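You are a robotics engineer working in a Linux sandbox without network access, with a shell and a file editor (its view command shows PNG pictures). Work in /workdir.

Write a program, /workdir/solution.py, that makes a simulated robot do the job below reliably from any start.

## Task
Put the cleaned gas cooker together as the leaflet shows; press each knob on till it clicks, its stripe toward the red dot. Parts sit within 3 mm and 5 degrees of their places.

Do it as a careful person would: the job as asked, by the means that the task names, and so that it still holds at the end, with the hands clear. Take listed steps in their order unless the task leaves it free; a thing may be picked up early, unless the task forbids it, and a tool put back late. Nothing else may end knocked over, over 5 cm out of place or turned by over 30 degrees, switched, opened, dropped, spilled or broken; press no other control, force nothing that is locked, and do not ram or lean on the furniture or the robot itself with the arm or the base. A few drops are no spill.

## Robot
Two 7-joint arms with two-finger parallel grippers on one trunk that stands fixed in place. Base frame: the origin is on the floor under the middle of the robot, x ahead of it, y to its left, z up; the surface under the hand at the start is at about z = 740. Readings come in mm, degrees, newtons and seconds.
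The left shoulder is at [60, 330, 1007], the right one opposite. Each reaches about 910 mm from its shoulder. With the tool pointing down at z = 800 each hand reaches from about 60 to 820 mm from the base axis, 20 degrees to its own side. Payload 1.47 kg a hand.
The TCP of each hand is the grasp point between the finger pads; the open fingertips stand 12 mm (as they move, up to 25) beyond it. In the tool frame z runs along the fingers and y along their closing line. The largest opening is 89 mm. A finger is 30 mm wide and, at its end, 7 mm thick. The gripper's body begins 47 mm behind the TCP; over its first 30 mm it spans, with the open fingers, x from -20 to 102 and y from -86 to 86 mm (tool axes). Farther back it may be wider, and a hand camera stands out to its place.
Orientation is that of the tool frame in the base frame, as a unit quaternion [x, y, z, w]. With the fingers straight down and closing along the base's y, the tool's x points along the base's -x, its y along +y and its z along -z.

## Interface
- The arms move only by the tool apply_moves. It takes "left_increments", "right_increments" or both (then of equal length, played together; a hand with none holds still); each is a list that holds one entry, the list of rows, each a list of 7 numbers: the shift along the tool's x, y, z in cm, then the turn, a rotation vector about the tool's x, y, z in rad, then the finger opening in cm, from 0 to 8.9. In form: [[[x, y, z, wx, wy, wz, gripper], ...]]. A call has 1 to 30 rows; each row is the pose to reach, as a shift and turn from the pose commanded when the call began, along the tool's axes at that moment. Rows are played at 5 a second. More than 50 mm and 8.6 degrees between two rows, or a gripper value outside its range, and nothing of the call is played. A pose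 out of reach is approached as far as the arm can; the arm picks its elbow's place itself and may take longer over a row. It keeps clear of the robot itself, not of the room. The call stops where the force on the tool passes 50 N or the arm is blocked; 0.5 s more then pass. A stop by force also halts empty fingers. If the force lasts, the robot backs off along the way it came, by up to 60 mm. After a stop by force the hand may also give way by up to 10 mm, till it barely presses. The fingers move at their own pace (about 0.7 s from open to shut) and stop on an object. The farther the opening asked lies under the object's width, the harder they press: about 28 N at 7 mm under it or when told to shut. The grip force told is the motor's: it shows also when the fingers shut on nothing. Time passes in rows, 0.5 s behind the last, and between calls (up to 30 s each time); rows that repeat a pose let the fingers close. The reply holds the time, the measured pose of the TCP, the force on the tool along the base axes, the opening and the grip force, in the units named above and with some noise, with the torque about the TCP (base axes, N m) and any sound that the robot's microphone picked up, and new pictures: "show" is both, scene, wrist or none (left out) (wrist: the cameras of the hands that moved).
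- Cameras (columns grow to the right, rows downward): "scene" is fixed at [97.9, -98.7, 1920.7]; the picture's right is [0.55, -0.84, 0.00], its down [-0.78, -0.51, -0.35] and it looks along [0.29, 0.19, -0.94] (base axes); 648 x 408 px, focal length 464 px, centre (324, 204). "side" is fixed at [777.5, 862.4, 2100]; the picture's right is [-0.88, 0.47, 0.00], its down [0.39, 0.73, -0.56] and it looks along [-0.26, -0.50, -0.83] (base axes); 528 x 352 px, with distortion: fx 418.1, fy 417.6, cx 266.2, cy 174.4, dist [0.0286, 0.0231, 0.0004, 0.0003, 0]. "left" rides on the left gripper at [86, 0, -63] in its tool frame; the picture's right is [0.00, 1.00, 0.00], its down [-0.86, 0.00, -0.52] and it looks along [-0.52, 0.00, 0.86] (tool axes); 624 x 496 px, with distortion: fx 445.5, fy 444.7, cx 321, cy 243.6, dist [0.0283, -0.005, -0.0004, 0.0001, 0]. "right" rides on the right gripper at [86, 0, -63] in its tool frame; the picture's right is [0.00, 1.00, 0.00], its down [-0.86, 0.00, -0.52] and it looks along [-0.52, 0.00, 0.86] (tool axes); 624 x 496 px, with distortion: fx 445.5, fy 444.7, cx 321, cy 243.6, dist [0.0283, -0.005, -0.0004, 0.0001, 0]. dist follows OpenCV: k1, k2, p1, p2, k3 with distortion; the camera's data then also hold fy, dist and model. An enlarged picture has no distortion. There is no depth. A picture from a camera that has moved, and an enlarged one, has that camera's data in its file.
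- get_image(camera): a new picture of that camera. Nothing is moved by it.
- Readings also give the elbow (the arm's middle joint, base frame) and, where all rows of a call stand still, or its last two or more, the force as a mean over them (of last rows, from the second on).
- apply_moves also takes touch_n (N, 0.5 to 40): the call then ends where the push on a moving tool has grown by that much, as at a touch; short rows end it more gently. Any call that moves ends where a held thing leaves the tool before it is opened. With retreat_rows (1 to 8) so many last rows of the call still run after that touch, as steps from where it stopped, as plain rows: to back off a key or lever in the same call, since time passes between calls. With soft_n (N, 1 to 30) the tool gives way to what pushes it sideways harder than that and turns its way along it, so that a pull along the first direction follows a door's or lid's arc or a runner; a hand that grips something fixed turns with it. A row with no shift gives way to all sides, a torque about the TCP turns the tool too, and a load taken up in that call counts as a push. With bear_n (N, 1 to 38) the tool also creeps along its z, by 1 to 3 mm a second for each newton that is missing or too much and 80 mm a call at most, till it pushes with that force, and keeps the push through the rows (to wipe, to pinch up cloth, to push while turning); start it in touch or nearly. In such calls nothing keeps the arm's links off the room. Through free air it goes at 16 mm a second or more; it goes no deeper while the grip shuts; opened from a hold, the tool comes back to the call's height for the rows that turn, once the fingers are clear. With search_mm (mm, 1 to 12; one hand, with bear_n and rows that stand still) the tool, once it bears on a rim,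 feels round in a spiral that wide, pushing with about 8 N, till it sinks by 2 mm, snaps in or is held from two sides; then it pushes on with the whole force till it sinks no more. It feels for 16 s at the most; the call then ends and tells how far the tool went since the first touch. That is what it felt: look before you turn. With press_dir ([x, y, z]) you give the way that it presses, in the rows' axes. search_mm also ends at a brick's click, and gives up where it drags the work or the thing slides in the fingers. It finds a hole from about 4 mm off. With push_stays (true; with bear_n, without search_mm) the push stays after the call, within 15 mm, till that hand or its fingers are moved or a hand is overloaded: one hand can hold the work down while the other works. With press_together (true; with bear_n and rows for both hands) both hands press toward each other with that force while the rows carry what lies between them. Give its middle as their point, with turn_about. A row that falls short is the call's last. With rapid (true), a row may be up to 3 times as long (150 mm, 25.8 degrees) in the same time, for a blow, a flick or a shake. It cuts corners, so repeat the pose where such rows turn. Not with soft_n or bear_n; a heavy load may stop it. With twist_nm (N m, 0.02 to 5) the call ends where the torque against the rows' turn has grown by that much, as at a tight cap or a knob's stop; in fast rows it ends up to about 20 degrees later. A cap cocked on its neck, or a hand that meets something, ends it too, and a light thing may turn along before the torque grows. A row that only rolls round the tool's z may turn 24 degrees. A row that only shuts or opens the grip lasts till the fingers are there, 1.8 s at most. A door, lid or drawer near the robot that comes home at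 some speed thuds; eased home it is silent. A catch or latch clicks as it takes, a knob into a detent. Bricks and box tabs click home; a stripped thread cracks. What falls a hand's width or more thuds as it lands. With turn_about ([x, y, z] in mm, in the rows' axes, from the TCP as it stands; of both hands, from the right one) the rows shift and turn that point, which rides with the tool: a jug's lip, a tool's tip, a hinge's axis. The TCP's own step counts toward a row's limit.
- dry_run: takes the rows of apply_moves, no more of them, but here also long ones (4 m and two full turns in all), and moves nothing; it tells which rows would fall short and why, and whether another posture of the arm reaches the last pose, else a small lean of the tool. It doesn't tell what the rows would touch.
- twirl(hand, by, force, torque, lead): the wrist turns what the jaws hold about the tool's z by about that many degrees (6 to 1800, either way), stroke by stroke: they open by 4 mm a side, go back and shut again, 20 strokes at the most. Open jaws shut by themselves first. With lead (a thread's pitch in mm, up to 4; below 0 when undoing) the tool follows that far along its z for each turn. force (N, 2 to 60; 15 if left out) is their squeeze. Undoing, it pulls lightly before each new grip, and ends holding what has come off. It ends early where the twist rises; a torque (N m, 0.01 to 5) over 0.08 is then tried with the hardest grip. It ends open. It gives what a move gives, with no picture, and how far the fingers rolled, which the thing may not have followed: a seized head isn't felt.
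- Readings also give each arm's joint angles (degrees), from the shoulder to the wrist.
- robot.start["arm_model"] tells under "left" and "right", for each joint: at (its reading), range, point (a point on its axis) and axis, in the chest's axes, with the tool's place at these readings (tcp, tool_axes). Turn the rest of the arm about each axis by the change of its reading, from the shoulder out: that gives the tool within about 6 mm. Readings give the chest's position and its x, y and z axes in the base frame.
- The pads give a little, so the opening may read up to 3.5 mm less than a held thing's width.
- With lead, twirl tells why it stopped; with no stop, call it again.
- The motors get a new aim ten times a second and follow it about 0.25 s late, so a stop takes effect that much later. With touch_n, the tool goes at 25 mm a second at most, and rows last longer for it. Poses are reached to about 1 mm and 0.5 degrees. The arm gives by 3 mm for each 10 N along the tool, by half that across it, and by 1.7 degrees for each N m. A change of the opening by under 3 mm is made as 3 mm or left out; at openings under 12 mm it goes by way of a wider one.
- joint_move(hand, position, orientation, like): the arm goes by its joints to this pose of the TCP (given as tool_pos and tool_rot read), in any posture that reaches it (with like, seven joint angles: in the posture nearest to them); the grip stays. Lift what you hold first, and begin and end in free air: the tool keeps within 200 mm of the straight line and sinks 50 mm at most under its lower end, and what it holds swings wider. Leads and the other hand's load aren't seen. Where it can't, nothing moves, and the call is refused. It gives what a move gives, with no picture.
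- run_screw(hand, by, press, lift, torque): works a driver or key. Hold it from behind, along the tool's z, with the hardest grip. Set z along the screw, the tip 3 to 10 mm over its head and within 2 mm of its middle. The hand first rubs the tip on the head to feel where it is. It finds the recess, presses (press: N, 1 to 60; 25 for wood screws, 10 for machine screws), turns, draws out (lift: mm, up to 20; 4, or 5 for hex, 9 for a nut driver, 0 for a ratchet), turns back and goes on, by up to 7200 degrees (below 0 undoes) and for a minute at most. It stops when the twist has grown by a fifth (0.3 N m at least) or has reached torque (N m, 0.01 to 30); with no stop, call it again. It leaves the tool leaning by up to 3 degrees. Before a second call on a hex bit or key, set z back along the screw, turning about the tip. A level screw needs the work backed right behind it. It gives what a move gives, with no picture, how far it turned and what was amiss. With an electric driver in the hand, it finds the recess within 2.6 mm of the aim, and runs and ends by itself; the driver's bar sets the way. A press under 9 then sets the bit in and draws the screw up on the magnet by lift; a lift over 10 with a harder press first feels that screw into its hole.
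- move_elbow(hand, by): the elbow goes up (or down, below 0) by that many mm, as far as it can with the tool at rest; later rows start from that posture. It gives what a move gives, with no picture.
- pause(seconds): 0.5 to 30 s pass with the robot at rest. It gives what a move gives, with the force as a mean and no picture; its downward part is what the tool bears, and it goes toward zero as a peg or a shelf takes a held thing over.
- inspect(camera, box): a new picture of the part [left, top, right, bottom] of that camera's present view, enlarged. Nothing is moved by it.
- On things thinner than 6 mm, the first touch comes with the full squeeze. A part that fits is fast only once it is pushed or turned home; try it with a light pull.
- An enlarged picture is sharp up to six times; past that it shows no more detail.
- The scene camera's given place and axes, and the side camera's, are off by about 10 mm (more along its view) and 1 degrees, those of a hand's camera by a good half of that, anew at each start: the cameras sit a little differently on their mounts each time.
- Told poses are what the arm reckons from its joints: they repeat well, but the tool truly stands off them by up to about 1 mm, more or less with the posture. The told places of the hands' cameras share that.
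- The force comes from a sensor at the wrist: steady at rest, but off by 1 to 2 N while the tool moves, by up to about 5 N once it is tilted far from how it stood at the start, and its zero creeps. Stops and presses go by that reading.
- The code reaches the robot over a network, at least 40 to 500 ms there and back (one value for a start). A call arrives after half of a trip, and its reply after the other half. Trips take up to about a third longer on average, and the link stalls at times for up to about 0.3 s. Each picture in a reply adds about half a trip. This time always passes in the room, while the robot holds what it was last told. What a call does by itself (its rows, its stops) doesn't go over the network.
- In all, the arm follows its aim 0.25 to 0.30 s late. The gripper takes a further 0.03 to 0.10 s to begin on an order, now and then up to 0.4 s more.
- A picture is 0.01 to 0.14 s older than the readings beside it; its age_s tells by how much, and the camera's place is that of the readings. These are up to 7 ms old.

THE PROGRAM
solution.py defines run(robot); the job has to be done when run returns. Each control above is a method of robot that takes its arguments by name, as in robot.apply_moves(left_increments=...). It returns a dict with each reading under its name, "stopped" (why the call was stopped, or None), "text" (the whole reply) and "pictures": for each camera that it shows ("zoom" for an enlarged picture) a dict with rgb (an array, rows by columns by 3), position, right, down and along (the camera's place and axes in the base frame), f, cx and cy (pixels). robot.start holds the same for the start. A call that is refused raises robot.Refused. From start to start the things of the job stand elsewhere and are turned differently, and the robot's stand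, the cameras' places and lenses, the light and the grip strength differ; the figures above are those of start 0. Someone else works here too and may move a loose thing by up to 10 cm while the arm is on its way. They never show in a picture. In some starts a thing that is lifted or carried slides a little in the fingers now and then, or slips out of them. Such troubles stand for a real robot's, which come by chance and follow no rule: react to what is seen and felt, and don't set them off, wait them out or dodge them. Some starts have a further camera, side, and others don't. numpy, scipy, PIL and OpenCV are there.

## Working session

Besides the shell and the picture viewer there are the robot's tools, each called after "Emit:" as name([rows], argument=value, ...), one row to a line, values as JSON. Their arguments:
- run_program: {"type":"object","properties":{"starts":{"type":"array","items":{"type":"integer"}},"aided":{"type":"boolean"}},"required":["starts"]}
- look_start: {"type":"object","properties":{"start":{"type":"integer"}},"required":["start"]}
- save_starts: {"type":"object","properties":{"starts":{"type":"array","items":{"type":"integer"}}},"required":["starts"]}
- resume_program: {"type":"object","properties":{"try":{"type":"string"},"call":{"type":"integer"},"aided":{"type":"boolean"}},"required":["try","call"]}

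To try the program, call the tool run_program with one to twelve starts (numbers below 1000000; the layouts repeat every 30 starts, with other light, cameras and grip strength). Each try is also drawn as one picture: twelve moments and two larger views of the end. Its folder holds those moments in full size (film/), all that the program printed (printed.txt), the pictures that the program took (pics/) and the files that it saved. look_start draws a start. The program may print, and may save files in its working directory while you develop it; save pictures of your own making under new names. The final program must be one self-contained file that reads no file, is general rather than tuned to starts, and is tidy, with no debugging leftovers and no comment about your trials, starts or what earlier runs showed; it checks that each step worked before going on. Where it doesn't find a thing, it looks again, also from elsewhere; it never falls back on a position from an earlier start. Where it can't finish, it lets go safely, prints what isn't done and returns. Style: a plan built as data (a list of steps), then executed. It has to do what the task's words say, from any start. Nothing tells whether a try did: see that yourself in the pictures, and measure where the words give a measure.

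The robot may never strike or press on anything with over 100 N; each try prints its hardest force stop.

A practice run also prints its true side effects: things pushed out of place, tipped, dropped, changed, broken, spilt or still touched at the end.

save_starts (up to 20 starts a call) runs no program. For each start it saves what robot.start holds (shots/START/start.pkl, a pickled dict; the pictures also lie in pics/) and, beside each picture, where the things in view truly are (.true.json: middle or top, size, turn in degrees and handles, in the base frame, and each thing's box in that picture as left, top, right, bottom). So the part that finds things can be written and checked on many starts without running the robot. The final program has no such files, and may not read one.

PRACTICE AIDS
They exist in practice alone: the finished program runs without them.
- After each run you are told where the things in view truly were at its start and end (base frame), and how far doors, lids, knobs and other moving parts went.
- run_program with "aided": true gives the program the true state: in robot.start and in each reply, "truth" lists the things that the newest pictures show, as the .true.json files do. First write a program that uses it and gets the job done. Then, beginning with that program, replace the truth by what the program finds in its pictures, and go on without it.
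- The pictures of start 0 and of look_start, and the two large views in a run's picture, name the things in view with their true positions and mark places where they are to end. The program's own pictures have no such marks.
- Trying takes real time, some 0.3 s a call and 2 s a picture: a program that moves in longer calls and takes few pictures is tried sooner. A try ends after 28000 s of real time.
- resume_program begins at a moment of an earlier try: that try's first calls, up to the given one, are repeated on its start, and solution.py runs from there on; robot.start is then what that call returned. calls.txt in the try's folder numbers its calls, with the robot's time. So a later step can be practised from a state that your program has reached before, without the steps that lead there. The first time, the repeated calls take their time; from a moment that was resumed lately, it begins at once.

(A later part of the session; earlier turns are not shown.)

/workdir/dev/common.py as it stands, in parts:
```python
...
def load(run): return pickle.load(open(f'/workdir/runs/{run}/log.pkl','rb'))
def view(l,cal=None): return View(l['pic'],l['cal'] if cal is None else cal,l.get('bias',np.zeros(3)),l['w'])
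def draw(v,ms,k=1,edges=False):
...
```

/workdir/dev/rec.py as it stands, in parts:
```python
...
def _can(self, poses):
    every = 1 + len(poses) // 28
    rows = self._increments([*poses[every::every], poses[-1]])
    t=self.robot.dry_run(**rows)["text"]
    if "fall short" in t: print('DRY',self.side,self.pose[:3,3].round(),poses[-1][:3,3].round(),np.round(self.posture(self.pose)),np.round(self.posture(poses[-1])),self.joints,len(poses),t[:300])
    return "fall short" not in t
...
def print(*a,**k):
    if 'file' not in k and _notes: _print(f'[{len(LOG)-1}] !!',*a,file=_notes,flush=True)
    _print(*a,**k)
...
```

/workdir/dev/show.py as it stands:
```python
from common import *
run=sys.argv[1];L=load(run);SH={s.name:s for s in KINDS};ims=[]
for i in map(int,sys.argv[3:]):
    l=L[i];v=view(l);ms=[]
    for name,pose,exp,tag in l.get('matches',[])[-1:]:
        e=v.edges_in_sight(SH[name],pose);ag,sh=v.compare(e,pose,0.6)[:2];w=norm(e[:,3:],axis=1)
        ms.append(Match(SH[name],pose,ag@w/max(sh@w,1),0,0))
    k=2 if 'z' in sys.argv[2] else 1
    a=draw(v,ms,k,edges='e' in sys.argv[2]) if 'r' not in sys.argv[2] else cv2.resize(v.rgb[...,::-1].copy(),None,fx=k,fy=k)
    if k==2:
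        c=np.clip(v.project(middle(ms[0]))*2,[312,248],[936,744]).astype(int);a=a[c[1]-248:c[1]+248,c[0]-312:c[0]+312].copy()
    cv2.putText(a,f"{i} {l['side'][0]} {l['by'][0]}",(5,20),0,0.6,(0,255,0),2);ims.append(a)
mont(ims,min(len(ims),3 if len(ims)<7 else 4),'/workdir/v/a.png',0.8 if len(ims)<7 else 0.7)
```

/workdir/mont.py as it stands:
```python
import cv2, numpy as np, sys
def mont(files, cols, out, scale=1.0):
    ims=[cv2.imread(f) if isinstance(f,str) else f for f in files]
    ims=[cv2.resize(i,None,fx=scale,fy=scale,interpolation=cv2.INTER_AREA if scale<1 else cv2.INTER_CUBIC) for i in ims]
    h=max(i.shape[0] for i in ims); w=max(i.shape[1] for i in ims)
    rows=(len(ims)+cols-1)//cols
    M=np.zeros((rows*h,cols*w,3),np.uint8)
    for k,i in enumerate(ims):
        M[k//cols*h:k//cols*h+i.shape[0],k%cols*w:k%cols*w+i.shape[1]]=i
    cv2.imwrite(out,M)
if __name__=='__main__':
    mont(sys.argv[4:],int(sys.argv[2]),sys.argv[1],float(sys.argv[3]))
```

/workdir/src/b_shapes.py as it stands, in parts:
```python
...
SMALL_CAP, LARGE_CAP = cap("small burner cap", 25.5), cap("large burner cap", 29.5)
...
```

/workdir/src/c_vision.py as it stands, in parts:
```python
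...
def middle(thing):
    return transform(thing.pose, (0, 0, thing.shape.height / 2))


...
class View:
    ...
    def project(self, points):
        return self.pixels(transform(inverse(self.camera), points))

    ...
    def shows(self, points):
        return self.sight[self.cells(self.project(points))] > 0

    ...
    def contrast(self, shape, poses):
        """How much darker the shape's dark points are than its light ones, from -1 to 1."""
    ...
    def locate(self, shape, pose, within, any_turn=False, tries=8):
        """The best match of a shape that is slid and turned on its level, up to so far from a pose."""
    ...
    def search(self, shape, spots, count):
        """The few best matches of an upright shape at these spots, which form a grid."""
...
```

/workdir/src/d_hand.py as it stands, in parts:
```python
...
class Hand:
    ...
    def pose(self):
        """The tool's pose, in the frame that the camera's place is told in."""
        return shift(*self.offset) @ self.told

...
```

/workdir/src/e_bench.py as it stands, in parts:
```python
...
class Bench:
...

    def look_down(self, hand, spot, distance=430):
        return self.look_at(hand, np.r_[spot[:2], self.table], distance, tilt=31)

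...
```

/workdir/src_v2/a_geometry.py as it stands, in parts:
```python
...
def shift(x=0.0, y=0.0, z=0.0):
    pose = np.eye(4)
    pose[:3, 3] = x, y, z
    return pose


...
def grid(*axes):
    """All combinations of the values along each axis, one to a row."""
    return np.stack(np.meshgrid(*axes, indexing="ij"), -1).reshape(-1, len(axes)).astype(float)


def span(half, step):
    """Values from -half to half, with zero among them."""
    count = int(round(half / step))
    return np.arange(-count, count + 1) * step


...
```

Emit:
run_program(starts=[12,13,14,15], aided=true)

```text
start 12: the program ran to its end; ended at 2278 s after 894 calls; force stops 0; side effects: none; picture: runs/017_start12/film.png
truly, at the start (base frame, mm): small drip bowl middle [307.0, 292.0, 747.0], turned -154.0 degrees; brass mixing tube middle [516.0, 283.0, 756.0], turned -144.0 degrees; small burner crown middle [410.0, -441.0, 753.0], turned -71.0 degrees; small burner cap middle [299.0, -432.0, 748.0], turned 65.0 degrees; pan support middle [658.0, 374.0, 770.0], turned 91.0 degrees; chrome knob ring middle [426.0, 248.0, 744.0], turned 11.0 degrees; large drip bowl middle [373.0, -299.0, 747.0], turned -74.0 degrees; brass mixing tube middle [262.0, -203.0, 756.0], turned -125.0 degrees; large burner crown middle [409.0, 452.0, 753.0], turned 76.0 degrees; large burner cap middle [270.0, 420.0, 748.0], turned 96.0 degrees; pan support middle [570.0, -373.0, 770.0], turned 113.0 degrees; chrome knob ring middle [237.0, -130.0, 744.0], turned 64.0 degrees; gas knob middle [264.0, 61.0, 753.0], turned 166.0 degrees; gas knob middle [258.0, -53.0, 753.0], turned -35.0 degrees; two-ring gas cooker middle [455.0, 0.0, 782.0], turned -90.0 degrees; gas cooker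 leaflet middle [754.0, -29.0, 873.0], turned -94.0 degrees
truly, at the end (base frame, mm): small drip bowl middle [473.0, 101.0, 813.0], turned 147.0 degrees; brass mixing tube middle [473.0, 101.0, 824.0], turned -81.0 degrees; small burner crown middle [473.0, 101.0, 830.0], turned -6.0 degrees; small burner cap middle [473.0, 101.0, 844.0], turned 137.0 degrees; pan support middle [474.0, 100.0, 832.0], turned 90.0 degrees; chrome knob ring middle [361.0, 101.0, 806.0], turned 115.0 degrees; large drip bowl middle [472.0, -100.0, 813.0], turned -72.0 degrees; brass mixing tube middle [473.0, -99.0, 824.0], turned -91.0 degrees; large burner crown middle [473.0, -99.0, 830.0], turned 23.0 degrees; large burner cap middle [474.0, -100.0, 844.0], turned 40.0 degrees; pan support middle [472.0, -99.0, 832.0], turned 90.0 degrees; chrome knob ring middle [361.0, -100.0, 806.0], turned -33.0 degrees; gas knob middle [361.0, -100.0, 824.0], turned -90.0 degrees; gas knob middle [361.0, 100.0, 824.0], turned -90.0 degrees
0] degrees about the base axes)
DRY right [ 290. -600. 1078.] [249. 244. 794.] [-50. 354. 318.  -0.] [ 86. 560. -15.  10.] [-42.4, -24.2, -5.6, 122.0, -2.3, 81.9, 2.8] 34 right hand would fall short: row 14, 15, 16, 17 (row 14: the arm would meet the other arm; short by 35.0 mm and 6.0 degrees; no clear posture reaches the last pose from here; it does with the tool turned by [12.0, 1.0, 9.0] degrees about the base axes)
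DRY right [ 290. -600. 1078.] [252. 276. 794.] [-50. 354. 318.  -0.] [ 85. 655. -15. -13.] [-42.4, -24.2, -5.6, 122.0, -2.3, 81.9, 2.8] 35 right hand would fall short: row 14, 15, 16, 17, 18 (row 14: the arm would meet the other arm; short by 56.0 mm and 8.0 degrees; no clear posture reaches the last pose from here; it does with the tool turned by [9.0, 29.0, 0.0] degrees about the base axes)
DRY right [ 290. -600. 1078.] [252. 228. 794.] [-50. 354. 318.  -0.] [ 84. 515. -15.  24.] [-42.4, -24.2, -5.6, 122.0, -2.3, 81.9, 2.8] 34 right hand would fall short: row 15, 16, 17 (row 15: the arm would meet the other arm; short by 22.0 mm and 4.0 degrees; no clear posture reaches the last pose from here; it does with the tool turned by [5.0, 13.0, 6.0] degrees about the base axes)
large drip bowl: let go on purpose
large drip bowl: it is not where it was seen
mixing tube: let go on purpose
mixing tube: let go on purpose
large burner crown: let go on purpose
large burner crown: stopped in row 6 (left hand): the held thing left the tool; the commanded pose is now the measured one
small burner crown: let go on purpose
large burner cap: let go on purpose
pan support: let go on purpose
knob ring: let go on purpose
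knob: let go on purpose
knob: stopped in row 7 (right hand): the held thing left the tool; the commanded pose is now the measured one
knob: the hands have no way to meet
DRY right [255. 232. 774.] [366. -21. 884.] [ 72. 622.  12.  -5.] [ 14. 315. -39. 106.] [-78.2, -50.2, 139.7, 87.0, 31.0, 61.4, -13.2] 15 right hand would fall short: row 7 (row 7: the arm can't take that pose from this posture; short by 5.0 mm and 2.0 degrees; another posture of the arm reaches the last pose)
DRY left [ 290.  600. 1077.] [345.  73. 987.] [ 50. 354. 317.   1.] [ -22.  267.  165. -160.] [-39.7, -24.3, -7.9, 122.3, -3.2, 81.8, 3.7] 38 left hand would fall short: row 16, 17, 18, 19 (row 16: the arm would meet the other arm; short by 4.0 mm and 2.0 degrees; no clear posture reaches the last pose from here)
last checks [True, True, True, True]
cpu 587 pictures 177

start 13: the program ran to its end; ended at 2113 s after 775 calls; force stops 0; side effects: cooker large crown on the floor; picture: runs/017_start13/film.png
truly, at the start (base frame, mm): small drip bowl middle [518.0, 252.0, 747.0], turned -94.0 degrees; brass mixing tube middle [412.0, -104.0, 756.0], turned 171.0 degrees; small burner crown middle [480.0, -557.0, 753.0], turned -175.0 degrees; small burner cap middle [488.0, -474.0, 748.0], turned -104.0 degrees; pan support middle [684.0, 327.0, 770.0], turned 6.0 degrees; chrome knob ring middle [421.0, 73.0, 744.0], turned -87.0 degrees; large drip bowl middle [494.0, -360.0, 747.0], turned -92.0 degrees; brass mixing tube middle [440.0, -228.0, 756.0], turned -69.0 degrees; large burner crown middle [393.0, 223.0, 753.0], turned 29.0 degrees; large burner cap middle [471.0, 459.0, 748.0], turned 129.0 degrees; pan support middle [708.0, -369.0, 770.0], turned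 97.0 degrees; chrome knob ring middle [415.0, -170.0, 744.0], turned 176.0 degrees; gas knob middle [420.0, -1.0, 753.0], turned -128.0 degrees; gas knob middle [405.0, 141.0, 753.0], turned -125.0 degrees; two-ring gas cooker middle [605.0, -50.0, 782.0], turned -90.0 degrees
truly, at the end (base frame, mm): small drip bowl middle [624.0, 50.0, 813.0], turned -153.0 degrees; brass mixing tube middle [624.0, -149.0, 824.0], turned 146.0 degrees; small burner crown middle [623.0, 51.0, 830.0], turned -103.0 degrees; small burner cap middle [623.0, 50.0, 844.0], turned -53.0 degrees; pan support middle [622.0, 50.0, 832.0], turned 0.0 degrees; chrome knob ring middle [511.0, 50.0, 806.0], turned -75.0 degrees; large drip bowl middle [624.0, -150.0, 813.0], turned -57.0 degrees; brass mixing tube middle [623.0, 50.0, 824.0], turned -92.0 degrees; large burner crown middle [207.0, 228.0, 13.0], turned -159.0 degrees; large burner cap middle [471.0, 459.0, 748.0], turned 129.0 degrees; pan support middle [662.0, -318.0, 800.0], turned 98.0 degrees; chrome knob ring middle [511.0, -150.0, 806.0], turned 67.0 degrees; gas knob middle [511.0, 50.0, 824.0], turned -90.0 degrees; gas knob middle [511.0, -150.0, 824.0], turned -90.0 degrees
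-108.] [ 59. 646.  43. -30.] [160.1, -69.0, -102.1, 80.0, -50.1, 64.1, 135.3] 21 right hand would fall short: row 8, 9, 10, 11, 12, 13, 14, 15, 16, 17, 18, 19, 20, 21 (row 8: joint 1 at its end (1 is at the shoulder); short by 17.0 mm and 6.0 degrees; another posture of the arm reaches the last pose)
DRY right [626.  27. 886.] [394. 223. 803.] [  24.  631.  104. -108.] [ 59. 646.  43.  37.] [160.1, -69.0, -102.1, 80.0, -50.1, 64.1, 135.3] 30 right hand would fall short: row 4, 5, 6, 7, 8, 9, 10, 11, 12, 13, 14, 15 (row 4: joint 1 at its end (1 is at the shoulder); short by 12.0 mm and 7.0 degrees; another posture of the arm reaches the last pose)
DRY right [626.  27. 886.] [394. 223. 803.] [  24.  631.  104. -108.] [ 59. 646.  43. -42.] [160.1, -69.0, -102.1, 80.0, -50.1, 64.1, 135.3] 19 right hand would fall short: row 7, 8, 9, 10, 11, 12, 13, 14, 15, 16, 17, 18, 19 (row 7: joint 1 at its end (1 is at the shoulder); short by 6.0 mm and 2.0 degrees; another posture of the arm reaches the last pose)
DRY right [626.  27. 886.] [394. 223. 803.] [  24.  631.  104. -108.] [ 59. 646.  43.  48.] [160.1, -69.0, -102.1, 80.0, -50.1, 64.1, 135.3] 32 right hand would fall short: row 4, 5, 6, 7, 8, 9, 10, 11, 12, 13, 14, 15, 16 (row 4: joint 1 at its end (1 is at the shoulder); short by 11.0 mm and 6.0 degrees; another posture of the arm reaches the last pose)
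DRY right [626.  27. 886.] [394. 223. 803.] [  24.  631.  104. -108.] [ 59. 646.  43. -53.] [160.1, -69.0, -102.1, 80.0, -50.1, 64.1, 135.3] 17 right hand would fall short: row 7, 8, 9, 10, 11, 12, 13, 14, 15, 16, 17 (row 7: joint 1 at its end (1 is at the shoulder); short by 15.0 mm and 5.0 degrees; another posture of the arm reaches the last pose)
DRY right [626.  27. 886.] [394. 223. 803.] [  24.  631.  104. -108.] [ 59. 646.  43.  60.] [160.1, -69.0, -102.1, 80.0, -50.1, 64.1, 135.3] 33 right hand would fall short: row 4, 5, 6, 7, 8, 9, 10, 11, 12, 13, 14, 15, 16, 17 (row 4: joint 1 at its end (1 is at the shoulder); short by 11.0 mm and 7.0 degrees; another posture of the arm reaches the last pose)
large burner crown: the right hand found no way to its goal
large burner crown: let go on purpose
large burner crown: it was not found
Not done large burner crown large
small burner cap: let go on purpose
pan support: let go on purpose
pan support: it is not where it was seen
pan support: let go on purpose
pan support: it was not found
Not done pan support large
knob ring: let go on purpose
cpu 1518 pictures 169

start 14: the program ran to its end; ended at 2260 s after 985 calls; force stops 0; side effects: none; picture: runs/017_start14/film.png
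truly, at the start (base frame, mm): small drip bowl middle [481.0, 444.0, 747.0], turned 85.0 degrees; brass mixing tube middle [391.0, 9.0, 756.0], turned -127.0 degrees; small burner crown middle [389.0, -117.0, 753.0], turned -110.0 degrees; small burner cap middle [489.0, -379.0, 748.0], turned 5.0 degrees; pan support middle [631.0, 477.0, 770.0], turned -2.0 degrees; chrome knob ring middle [366.0, 273.0, 744.0], turned -124.0 degrees; large drip bowl middle [529.0, -203.0, 747.0], turned -106.0 degrees; brass mixing tube middle [362.0, -264.0, 756.0], turned -61.0 degrees; large burner crown middle [570.0, 635.0, 753.0], turned 162.0 degrees; large burner cap middle [429.0, 603.0, 748.0], turned 3.0 degrees; pan support middle [722.0, -235.0, 770.0], turned 24.0 degrees; chrome knob ring middle [327.0, -27.0, 744.0], turned 81.0 degrees; gas knob middle [345.0, 198.0, 753.0], turned 79.0 degrees; gas knob middle [377.0, 84.0, 753.0], turned 89.0 degrees; two-ring gas cooker middle [555.0, 150.0, 782.0], turned -90.0 degrees
truly, at the end (base frame, mm): small drip bowl middle [573.0, 251.0, 813.0], turned 131.0 degrees; brass mixing tube middle [573.0, 250.0, 824.0], turned 140.0 degrees; small burner crown middle [573.0, 251.0, 830.0], turned -51.0 degrees; small burner cap middle [574.0, 250.0, 844.0], turned 86.0 degrees; pan support middle [573.0, 250.0, 832.0], turned 0.0 degrees; chrome knob ring middle [461.0, 250.0, 806.0], turned 112.0 degrees; large drip bowl middle [572.0, 50.0, 813.0], turned -93.0 degrees; brass mixing tube middle [572.0, 50.0, 824.0], turned -36.0 degrees; large burner crown middle [572.0, 50.0, 830.0], turned 154.0 degrees; large burner cap middle [573.0, 49.0, 844.0], turned -82.0 degrees; pan support middle [572.0, 51.0, 832.0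], turned 0.0 degrees; chrome knob ring middle [461.0, 50.0, 806.0], turned -159.0 degrees; gas knob middle [460.0, 50.0, 824.0], turned -90.0 degrees; gas knob middle [460.0, 250.0, 824.0], turned -90.0 degrees
small drip bowl: let go on purpose
mixing tube: let go on purpose
mixing tube: it is not where it was seen
DRY right [ 289. -599. 1077.] [442.  42. 899.] [-49. 354. 317.  -1.] [ 24. 373.  -5.  39.] [-73.2, -26.0, 18.6, 122.3, 7.9, 82.7, -7.5] 27 right hand would fall short: row 21, 22, 23, 24, 25, 26, 27 (row 21: the arm would meet the other arm; short by 22.0 mm and 4.0 degrees; no clear posture reaches the last pose from here; it does with the tool turned by [27.0, 1.0, 13.0] degrees about the base axes)
DRY right [ 289. -599. 1077.] [482.  42. 899.] [-49. 354. 317.  -1.] [ 18. 488.  -6.  64.] [-73.2, -26.0, 18.6, 122.3, 7.9, 82.7, -7.5] 28 right hand would fall short: row 12, 13, 14 (row 12: the arm would meet the other arm; short by 33.0 mm and 8.0 degrees; another posture of the arm reaches the last pose)
DRY right [ 289. -599. 1077.] [442.  42. 899.] [-49. 354. 317.  -1.] [ 24. 373.  -5.  51.] [-73.2, -26.0, 18.6, 122.3, 7.9, 82.7, -7.5] 27 right hand would fall short: row 21, 22, 23, 24, 25, 26, 27 (row 21: the arm would meet the other arm; short by 17.0 mm and 4.0 degrees; no clear posture reaches the last pose from here; it does with the tool turned by [24.0, 4.0, 18.0] degrees about the base axes)
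DRY right [ 289. -599. 1077.] [482.  42. 899.] [-49. 354. 317.  -1.] [ 18. 488.  -6.  76.] [-73.2, -26.0, 18.6, 122.3, 7.9, 82.7, -7.5] 28 right hand would fall short: row 12, 13, 14 (row 12: the arm would meet the other arm; short by 25.0 mm and 6.0 degrees; another posture of the arm reaches the last pose)
DRY right [ 289. -599. 1077.] [442.  42. 899.] [-49. 354. 317.  -1.] [ 24. 373.  -5.  63.] [-73.2, -26.0, 18.6, 122.3, 7.9, 82.7, -7.5] 27 right hand would fall short: row 21, 22, 23, 24, 25, 26, 27 (row 21: the arm would meet the other arm; short by 14.0 mm and 3.0 degrees; no clear posture reaches the last pose from here; it does with the tool turned by [20.0, 6.0, 22.0] degrees about the base axes)
mixing tube: let go on purpose
large burner crown: let go on purpose
small burner crown: let go on purpose
small burner cap: let go on purpose
large burner cap: let go on purpose
pan support: let go on purpose
pan support: let go on purpose
knob ring: let go on purpose
knob: let go on purpose
knob: let go on purpose
last checks [True, True, True, True]
cpu 911 pictures 207

start 15: the program ran to its end; ended at 1628 s after 705 calls; force stops 0; side effects: none; picture: runs/017_start15/film.png
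truly, at the start (base frame, mm): small drip bowl middle [272.0, 449.0, 747.0], turned -94.0 degrees; brass mixing tube middle [550.0, 556.0, 756.0], turned 136.0 degrees; small burner crown middle [412.0, -379.0, 753.0], turned 98.0 degrees; small burner cap middle [297.0, -395.0, 748.0], turned -147.0 degrees; pan support middle [572.0, 426.0, 770.0], turned -6.0 degrees; chrome knob ring middle [270.0, 311.0, 744.0], turned 43.0 degrees; large drip bowl middle [388.0, -198.0, 747.0], turned -74.0 degrees; brass mixing tube middle [240.0, -101.0, 756.0], turned 4.0 degrees; large burner crown middle [294.0, 585.0, 753.0], turned 3.0 degrees; large burner cap middle [413.0, 434.0, 748.0], turned -178.0 degrees; pan support middle [692.0, -254.0, 770.0], turned -76.0 degrees; chrome knob ring middle [237.0, -24.0, 744.0], turned -5.0 degrees; gas knob middle [240.0, 161.0, 753.0], turned -89.0 degrees; gas knob middle [288.0, 42.0, 753.0], turned 29.0 degrees; two-ring gas cooker middle [455.0, 100.0, 782.0], turned -90.0 degrees; gas cooker leaflet middle [771.0, 71.0, 873.0], turned -89.0 degrees
truly, at the end (base frame, mm): small drip bowl middle [472.0, 200.0, 813.0], turned -118.0 degrees; brass mixing tube middle [473.0, 201.0, 824.0], turned 88.0 degrees; small burner crown middle [473.0, 200.0, 830.0], turned 154.0 degrees; small burner cap middle [297.0, -395.0, 748.0], turned -147.0 degrees; pan support middle [473.0, 200.0, 832.0], turned 0.0 degrees; chrome knob ring middle [270.0, 311.0, 744.0], turned 43.0 degrees; large drip bowl middle [474.0, 0.0, 813.0], turned -62.0 degrees; brass mixing tube middle [473.0, -1.0, 824.0], turned 40.0 degrees; large burner crown middle [472.0, -1.0, 830.0], turned -78.0 degrees; large burner cap middle [472.0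, -1.0, 844.0], turned -141.0 degrees; pan support middle [473.0, 0.0, 832.0], turned -91.0 degrees; chrome knob ring middle [321.0, 0.0, 764.0], turned 82.0 degrees; gas knob middle [240.0, 161.0, 753.0], turned -89.0 degrees; gas knob middle [288.0, 42.0, 753.0], turned 29.0 degrees
62. 320. 804.] [ 74. 669.  75.  34.] [ 75. 678.  43. -63.] [-98.3, -48.2, 167.6, 69.0, 4.9, 62.7, -36.7] 18 right hand would fall short: row 17, 18 (row 17: the arm would meet the other arm; short by 28.0 mm and 0.0 degrees; another posture of the arm reaches the last pose)
DRY right [262. 312. 836.] [262. 320. 804.] [ 74. 669.  75.  34.] [ 75. 678.  43. 141.] [-98.3, -48.2, 167.6, 69.0, 4.9, 62.7, -36.7] 20 right hand would fall short: row 19, 20 (row 19: the arm would meet the other arm; short by 17.0 mm and 0.0 degrees; another posture of the arm reaches the last pose)
DRY right [262. 312. 836.] [262. 320. 804.] [ 74. 669.  75.  34.] [ 75. 678.  43. -87.] [-98.3, -48.2, 167.6, 69.0, 4.9, 62.7, -36.7] 22 right hand would fall short: row 21, 22 (row 21: the arm would meet the other arm; short by 28.0 mm and 0.0 degrees; another posture of the arm reaches the last pose)
DRY right [262. 312. 836.] [262. 320. 804.] [ 74. 669.  75.  34.] [ 75. 678.  43.  93.] [-98.3, -48.2, 167.6, 69.0, 4.9, 62.7, -36.7] 13 right hand would fall short: row 12, 13 (row 12: the arm would meet the other arm; short by 20.0 mm and 0.0 degrees; another posture of the arm reaches the last pose)
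DRY right [262. 312. 836.] [262. 320. 804.] [ 74. 669.  75.  34.] [ 75. 678.  43. -75.] [-98.3, -48.2, 167.6, 69.0, 4.9, 62.7, -36.7] 20 right hand would fall short: row 19, 20 (row 19: the arm would meet the other arm; short by 28.0 mm and 0.0 degrees; another posture of the arm reaches the last pose)
DRY right [262. 312. 836.] [262. 320. 804.] [ 74. 669.  75.  34.] [ 75. 678.  43. 129.] [-98.3, -48.2, 167.6, 69.0, 4.9, 62.7, -36.7] 18 right hand would fall short: row 17, 18 (row 17: the arm would meet the other arm; short by 17.0 mm and 0.0 degrees; another posture of the arm reaches the last pose)
DRY right [262. 312. 836.] [262. 320. 804.] [ 74. 669.  75.  34.] [ 75. 678.  43. 105.] [-98.3, -48.2, 167.6, 69.0, 4.9, 62.7, -36.7] 15 right hand would fall short: row 14, 15 (row 14: the arm would meet the other arm; short by 19.0 mm and 0.0 degrees; another posture of the arm reaches the last pose)
DRY right [262. 312. 836.] [262. 320. 804.] [ 74. 669.  75.  34.] [ 75. 678.  43. 117.] [-98.3, -48.2, 167.6, 69.0, 4.9, 62.7, -36.7] 17 right hand would fall short: row 16, 17 (row 16: the arm would meet the other arm; short by 19.0 mm and 0.0 degrees; another posture of the arm reaches the last pose)
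knob ring: the right hand found no way to its goal
Not done knob ring small
cpu 494 pictures 140
```

```bash
cd /workdir && sed -i "s/print('DRY',/note('DRY',/" dev/rec.py && cat > dev/n.sh <<'EOF'
#!/bin/bash
# the unusual lines of a run's notes
for r in "$@"; do echo "== $r"; grep -E "${G:-!!|hunt|tipped|relay|meeting|offered|searched}" /workdir/runs/$r/notes.txt | grep -v -E "DRY|on purpose" | sed 's/array(//g; s/np.float64(//g; s/  */ /g; s/\.0\b//g; s/ burner / /; s/ drip / /'"; s/'//g" | cut -c1-${W:-200}; done
EOF
dev/n.sh 017_start13 017_start15
```

```text
== 017_start13
[25] hunt small bowl [576.6 138.8 770.3] scan [[568. 175. 779.] l56 e0.52] truth [[568, 175, 779]]
[28] hunt small bowl [568.3 175.3 779. ] examine [[568. 176. 779.] l56 e0.69] truth [[568, 175, 779]]
[36] hunt large bowl [ 611.3 -169.9 770.3] scan [[ 585. -202. 822.] l14 e0.75] truth [[585, -202, 821]]
[39] hunt large bowl [ 584.6 -201.5 821.9] examine [[ 585. -201. 822.] l14 e0.84] truth [[585, -202, 821]]
[47] hunt mixing tube [ 601.2 -160. 770.3] scan [[ 531. -178. 816.] l87 e0.25, [ 531. -179. 817.] l94 e0.15] truth [[412, -104, 756], [531, -178, 816]]
[50] hunt mixing tube [ 531.1 -177.7 815.6] examine [[ 532. -178. 816.] l91 e0.42, [ 531. -178. 819.] l88 e0.17] truth [[412, -104, 756], [531, -178, 816]]
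[54] tipped mixing tube right [ 547.6 -177.7 815.7] 75.00000000000003
[58] hunt mixing tube [ 530.7 -168. 770.3] scan [[ 615. -144. 843.] l128 e0.13, [ 537. -151. 819.] l95 e0.12, [ 620. -153. 838.] l169 e-0.11] truth [[624, -149, 824], [540, -156, 816]]
[61] hunt mixing tube [ 614.8 -143.7 843.3] examine [] truth [[624, -149, 824], [540, -156, 816]]
[64] hunt mixing tube [ 537.3 -151.5 819.1] examine [[ 541. -156. 816.] l105 e0.44, [ 539. -156. 816.] l80 e0.23] truth [[624, -149, 824], [540, -156, 816]]
[64] tipped mixing tube right [ 554.8 -150.1 819.9] 75.00000000000003
[66] !! mixing tube: stopped in row 5 (right hand): the held thing left the tool; the commanded pose is now the measured one
[68] hunt mixing tube [ 538.3 -152.2 770.3] scan [[ 618. -153. 845.] l168 e0.21, [ 436. -194. 753.] l70 e0.21, [ 621. -142. 837.] l24 e-0.64] truth [[624, -149, 824], [437, -195, 752]]
[71] hunt mixing tube [ 618.4 -153.4 844.6] examine [[ 626. -154. 840.] l150 e-0.13] truth [[624, -149, 824], [437, -195, 752]]
[74] hunt mixing tube [ 436.2 -194.5 752.8] examine [[ 437. -194. 753.] l73 e0.40, [ 435. -195. 754.] l111 e0.20] truth [[624, -149, 824], [437, -195, 752]]
[78] !! large crown: the right hand found no way to its goal
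[78] !! large crown: the right hand found no way to its goal
[82] hunt large crown [487.2 73.6 770.3] scan [[601. 48. 841.] l118 e0.17] truth [[207, 228, 13]]
[85] hunt large crown [601.2 47.8 841.1] examine [] truth [[207, 228, 13]]
[87] hunt large crown [405.5 60.3 770.3] scan [[417. 75. 768.] l158 e0.17] truth [[207, 228, 13]]
[90] hunt large crown [417. 74.9 767.9] examine [[422. 73. 759.] l179 e0.17] truth [[207, 228, 13]]
[92] hunt large crown [625.5 60.3 770.3] scan [[621. 60. 835.] l148 e0.20] truth [[207, 228, 13]]
[95] hunt large crown [621.3 59.7 835.5] examine [[623. 62. 834.] l149 e0.12] truth [[207, 228, 13]]
[97] hunt large crown [405.5 280.3 770.3] scan [] truth [[207, 228, 13]]
[97] !! large crown: it was not found
[97] !! Not done large crown large
[105] hunt small cap [ 531.3 -308.5 770.3] scan [[ 527. -337. 747.] l1 e0.58, [ 419. -176. 755.] l8 e0.23] truth [[527, -338, 748]]
[108] hunt small cap [ 526.7 -336.7 747.3] examine [[ 527. -337. 747.] l0 e0.61] truth [[527, -338, 748]]
[116] hunt pan support [664.2 230.1 770.3] scan [[664. 258. 770.] l0 e0.52] truth [[664, 258, 770], [708, -369, 770]]
[119] hunt pan support [664.1 258.1 770.3] examine [[664. 258. 770.] l0 e0.48] truth [[664, 258, 770], [708, -369, 770]]
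[120] !! pan support: it is not where it was seen
[122] hunt pan support [664. 258. 770.3] scan [[633. 310. 770.] l0 e0.55] truth [[632, 310, 770], [708, -369, 770]]
[125] hunt pan support [632.8 310.4 770.2] examine [[633. 311. 770.] l0 e0.48] truth [[632, 310, 770], [708, -369, 770]]
[133] hunt pan support [ 659.4 -271.6 770.3] scan [[ 660. -320. 808.] l26 e0.18] truth [[622, 50, 832], [662, -318, 800]]
[136] hunt pan support [ 659.7 -320. 808.3] examine [[ 663. -323. 804.] l31 e0.19] truth [[622, 50, 832], [662, -318, 800]]
[138] hunt pan support [ 625.6 -379.7 770.3] scan [[ 660. -313. 807.] l27 e0.17] truth [[622, 50, 832], [662, -318, 800]]
[141] hunt pan support [ 660.4 -312.5 807.2] examine [[ 657. -317. 807.] l26 e0.17] truth [[622, 50, 832], [662, -318, 800]]
[143] hunt pan support [ 625.6 -159.7 770.3] scan [] truth [[622, 50, 832], [662, -318, 800]]
[145] hunt pan support [ 845.6 -379.7 770.3] scan [] truth [[622, 50, 832], [662, -318, 800]]
[145] !! pan support: it was not found
[145] !! Not done pan support large
[149] hunt knob ring [ 444.5 -161.5 770.3] scan [[ 434. -166. 746.] l174 e0.33] truth [[421, 73, 744], [436, -165, 744]]
[152] hunt knob ring [ 433.8 -166. 746.2] examine [[ 436. -165. 744.] l1 e0.60] truth [[421, 73, 744], [436, -165, 744]]
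[168] !! cpu 1518 pictures 169
== 017_start15
[43] hunt large bowl [ 391.2 -186.2 770.1] scan [[ 387. -196. 747.] l0 e0.79] truth [[389, -197, 747]]
[46] hunt large bowl [ 387.4 -196.3 747.3] examine [[ 387. -197. 747.] l0 e0.83] truth [[389, -197, 747]]
[58] hunt mixing tube [471.2 200.8 770.1] scan [[472. 206. 839.] l177 e0.25, [476. 195. 834.] l42 e-0.46] truth [[473, 201, 824], [473, -1, 824]]
[61] hunt mixing tube [472.4 205.6 839.5] examine [[472. 202. 824.] l0 e0.74] truth [[473, 201, 824], [473, -1, 824]]
[69] hunt small crown [ 422.5 -261.9 770.1] scan [[ 418. -311. 753.] l1 e0.67] truth [[419, -312, 753]]
[72] hunt small crown [ 417.8 -310.7 753. ] examine [[ 418. -311. 753.] l0 e0.84] truth [[419, -312, 753]]
[78] hunt small cap [454.2 100.7 770.1] scan [] truth [[297, -395, 748]]
[80] hunt small cap [473.9 -9.4 770.1] scan [] truth [[297, -395, 748]]
[82] hunt small cap [474.5 210.6 770.1] scan [] truth [[297, -395, 748]]
[84] hunt small cap [253.9 -8.7 770.1] scan [[235. -24. 759.] l13 e0.37] truth [[297, -395, 748]]
[87] hunt small cap [234.6 -23.6 759.4] examine [[236. -23. 754.] l170 e0.21] truth [[297, -395, 748]]
[87] !! small cap: it was not found
[87] !! Not done small cap small
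[91] hunt large cap [431.8 299.1 770.1] scan [] truth [[428, 317, 765]]
[93] hunt large cap [474.5 210.6 770.1] scan [] truth [[428, 317, 765]]
[95] hunt large cap [475.2 430.6 770.1] scan [[426. 317. 764.] l59 e0.37] truth [[428, 317, 765]]
[98] hunt large cap [426.2 316.8 764.1] examine [[427. 317. 765.] l59 e0.43] truth [[428, 317, 765]]
[100] !! large cap: it is not where it was seen
[102] hunt large cap [ 300.9 -391. 770.1] scan [[ 292. -396. 755.] l22 e0.43] truth [[428, 317, 765]]
[105] hunt large cap [ 292.3 -395.7 754.9] examine [[ 297. -393. 748.] l3 e0.44] truth [[428, 317, 765]]
[107] !! large cap: it has been moved
[123] hunt knob ring [313.2 -8.2 770.1] scan [[290. 39. 770.] l4 e0.15] truth [[270, 311, 744], [321, 0, 764]]
[126] hunt knob ring [289.7 39. 770.3] examine [] truth [[270, 311, 744], [321, 0, 764]]
[128] hunt knob ring [253.9 -8.7 770.1] scan [[285. 38. 769.] l16 e-0.47] truth [[270, 311, 744], [321, 0, 764]]
[131] hunt knob ring [285. 37.8 768.5] examine [] truth [[270, 311, 744], [321, 0, 764]]
[133] hunt knob ring [473.9 -9.4 770.1] scan [] truth [[270, 311, 744], [321, 0, 764]]
[135] hunt knob ring [254.5 211.3 770.1] scan [[269. 309. 754.] l169 e0.35] truth [[270, 311, 744], [321, 0, 764]]
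[138] hunt knob ring [268.8 309. 754.3] examine [[270. 309. 752.] l5 e0.33] truth [[270, 311, 744], [321, 0, 764]]
[139] !! knob ring: the right hand fell short of its goal
[139] !! knob ring: the right hand found no way to its goal
[139] !! knob ring: the right hand found no way to its goal
[139] !! knob ring: the right hand found no way to its goal
[139] !! knob ring: the right hand found no way to its goal
[139] !! Not done knob ring large
[139] !! knob ring: the right hand found no way to its goal
[139] !! knob ring: the right hand found no way to its goal
[139] !! knob ring: the right hand found no way to its goal
[139] !! knob ring: the right hand found no way to its goal
[139] !! knob ring: the right hand found no way to its goal
[139] !! knob ring: the right hand found no way to its goal
[139] !! Not done knob ring small
[139] !! cpu 494 pictures 140
```

```bash
cd /workdir && head -1 runs/017_start15/notes.txt | cut -c1-330; grep -E '^\[(7[3-6]|8[7-9]|9[89]|10[0-9]|11[0-1])\]' runs/017_start15/notes.txt | grep -v -E "hunt|DRY" | cut -c1-150; cd dev; python3 show.py 017_start15 n 75 76 100 122 123 127
```

```text
[35] cooker [454.2 100.7 802.1] -0.18 {'small': 100, 'large': -100} [(array([ -1.4,   6. , -11.5,  -0.1,   0.5,   0.2]), array([0., 0., 0.]), array([ 0.2,  0.7, -0.2])), (array([ 0.3,  0.7, -6.5, -0.4,  0.6, -0.2]), array([-0.5,  2.1, -1. ]), array([-1.8,  1.3, -0.8]))] 16
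[73] see small burner crown share 0.85 seen 1.00 [ 0.2  0.3 -0.  -0.  -0.  -0. ]
[74] see small burner crown share 0.86 seen 1.00 [-0.1  0.   0.  -0.  -0.  -0. ]
[74] gripped 50.5 [-0.1  0.7 -0.9  0.4 -0.1  0.2]
[75] held small burner crown share 0.82 seen 0.85 [-0.9  0.1 -0.5  0.1  0.3 -0.1]
[75] lowered [ 0.2 -0.2  2.8 -0.2 -0.   0.4] [-0.4, -1.2, 0.8]
[75] in [ 0.2 -0.2  2.8 -0.2 -0.   0.4] None
[76] seat0 small burner crown share 0.88 seen 1.00 [0.1 0.3 0.  0.  0.  0. ]
[76] seat1 small burner crown share 0.88 seen 1.00 [-0.1  0.2 -0.3 -0.1 -0.1  0.1]
[87] !! small burner cap: it was not found
[87] !! Not done small burner cap small
[87] direct large burner cap left [413.1 434.4 740.1] 0.0
[88] see large burner cap share 0.78 seen 1.00 [-0.   0.6  0.   0.   0.  -0. ]
[89] see large burner cap share 0.85 seen 1.00 [ 0.2 -0.   0.   0.   0.  -0. ]
[89] gripped 58.9 [-0.  -0.1 -0.8 -0.   0.   0.2]
[89] !! large burner cap: let go on purpose
[89] DROP large burner cap [431.8 299.1 860. ]
[98] direct large burner cap right [ 295.  -393.3  740.1] 0.0
[99] see large burner cap share 0.45 seen 1.00 [5.2 3.4 0.  0.  0.  0. ]
[100] see large burner cap share 0.30 seen 1.00 [1.5 3.5 0.  0.  0.  0. ]
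[100] !! large burner cap: it is not where it was seen
[105] direct large burner cap right [ 297.  -393.8  740.2] 0.0
[106] see large burner cap share 0.47 seen 1.00 [ 3.8  0.8  0.  -0.   0.  -0. ]
[107] see large burner cap share 0.45 seen 1.00 [-1.8  3.   0.2 -0.   0.  -0. ]
[107] !! large burner cap: it has been moved
[107] direct large burner cap left [427.1 310.7 761.3] 8.000000000000027
[108] see large burner cap share 0.80 seen 1.00 [ 0.2  0.5 -0.3  0.  -0.   0. ]
[109] see large burner cap share 0.81 seen 1.00 [-0.1  0.2  0.2  0.  -0.   0. ]
[109] gripped 58.9 [ 0.  -0.   0.6  0.4 -0.  -0.2]
[110] held large burner cap share 0.73 seen 0.72 [-1.   0.2  0.2  0.8  2.1 -0.1]
[110] lowered [ 1.  -0.4  3.   0.2  0.   0.1] [0.3, -0.2, 0.2]
[110] in [ 1.  -0.4  3.   0.2  0.   0.1] None
[111] seat0 large burner cap share 0.78 seen 1.00 [ 0.  -0.5  0.   0.   0.  -0. ]
[111] seat1 large burner cap share 0.78 seen 1.00 [-0.1 -0.6 -0.1 -0.5  0.2 -0. ]
[111] direct pan support left [571.3 426.  740.1] 0.0
```

View /workdir/v/a.png

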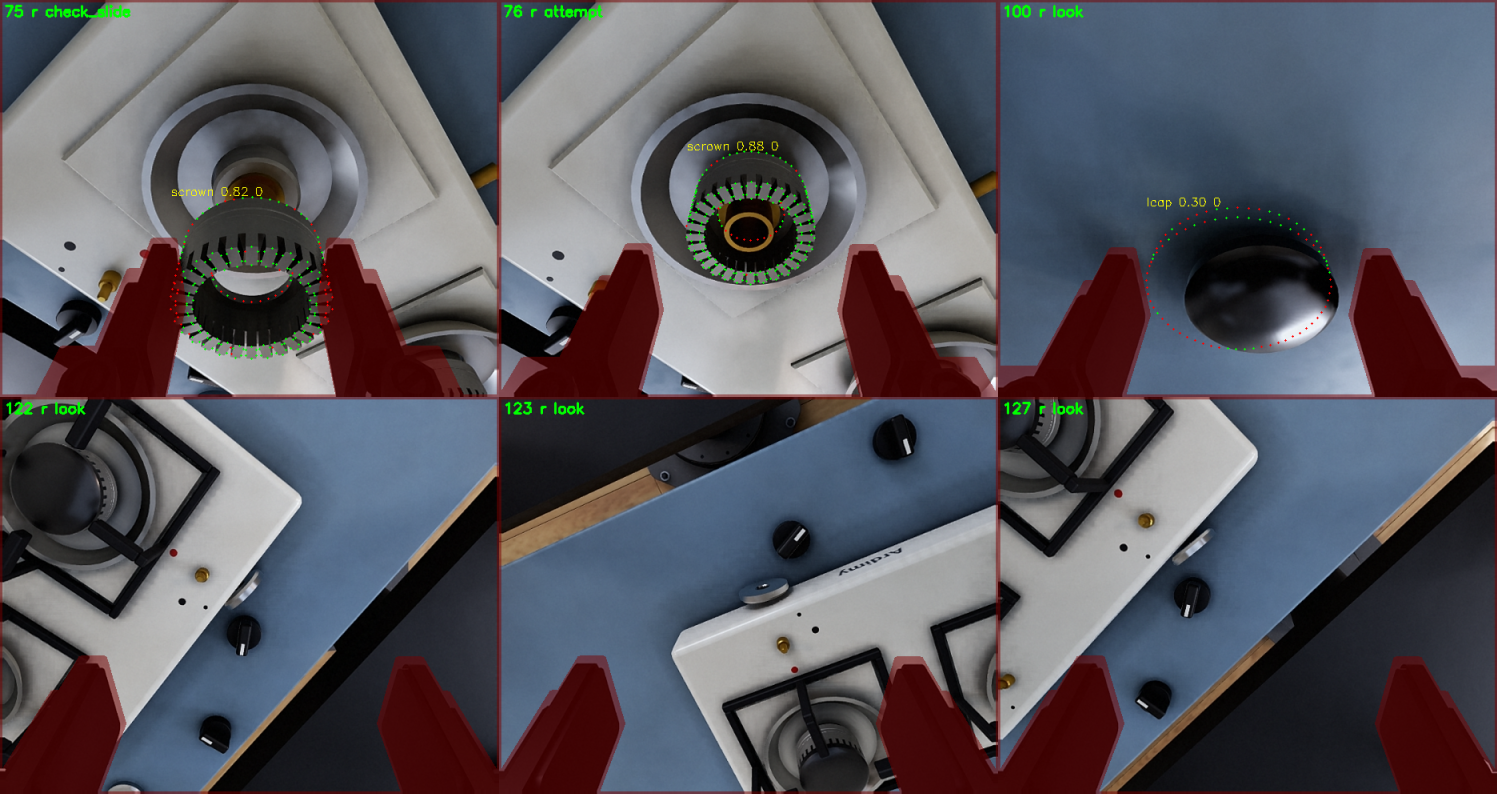

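```bash
cd /workdir/dev && cat > t9.py <<'EOF'
from common import *
L=load('017_start15');ims=[]
for i,l in enumerate(L[:36]):
    if 'survey' not in l['by'] and 'look_down' not in l['by']: continue
    v=view(l);p=shift(297,-395,740)
    if not v.shows(p[None,:3,3])[0]: continue
    for s in (SMALL_CAP,LARGE_CAP):
        m=v.locate(s,p,6);print(i,s.name,round(m.share,2),round(m.evidence),m.pose[:2,3],round(float(v.contrast(s,m.pose)),2),[ (round(x.share,2),round(x.evidence)) for x in v.search(s,p[:3,3]+grid(span(20,4),span(20,4),[0]),1)])
        c=v.project(middle(m)).astype(int)*4;a=draw(v,[m],4,edges=True);ims.append(cv2.copyMakeBorder(a,200,200,200,200,0)[c[1]:c[1]+400,c[0]:c[0]+400])
mont(ims,4,'/workdir/v/a.png',0.9)
EOF
python3 t9.py
```

```text
20 small burner cap 0.79 135 [ 295.06 -393.97] 0.37 [(np.float64(0.79), 133)]
20 large burner cap 0.61 101 [ 295.05 -393.27] 0.38 [(np.float64(0.61), 101)]
23 small burner cap 0.6 85 [ 295.13 -393.93] 0.38 [(np.float64(0.6), 85)]
23 large burner cap 0.48 65 [ 294.24 -392.16] 0.42 [(np.float64(0.47), 63)]
24 small burner cap 0.59 83 [ 296.01 -393.79] 0.23 [(np.float64(0.42), 43)]
24 large burner cap 0.43 52 [ 297.8  -392.69] 0.29 [(np.float64(0.38), 36)]
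25 small burner cap 0.66 100 [ 295.81 -394.18] 0.43 [(np.float64(0.66), 100)]
25 large burner cap 0.52 75 [ 295.38 -394.18] 0.36 [(np.float64(0.51), 75)]
26 small burner cap 0.71 114 [ 295.53 -393.82] 0.5 [(np.float64(0.71), 113)]
26 large burner cap 0.58 92 [ 295.23 -393.91] 0.48 [(np.float64(0.58), 91)]
```

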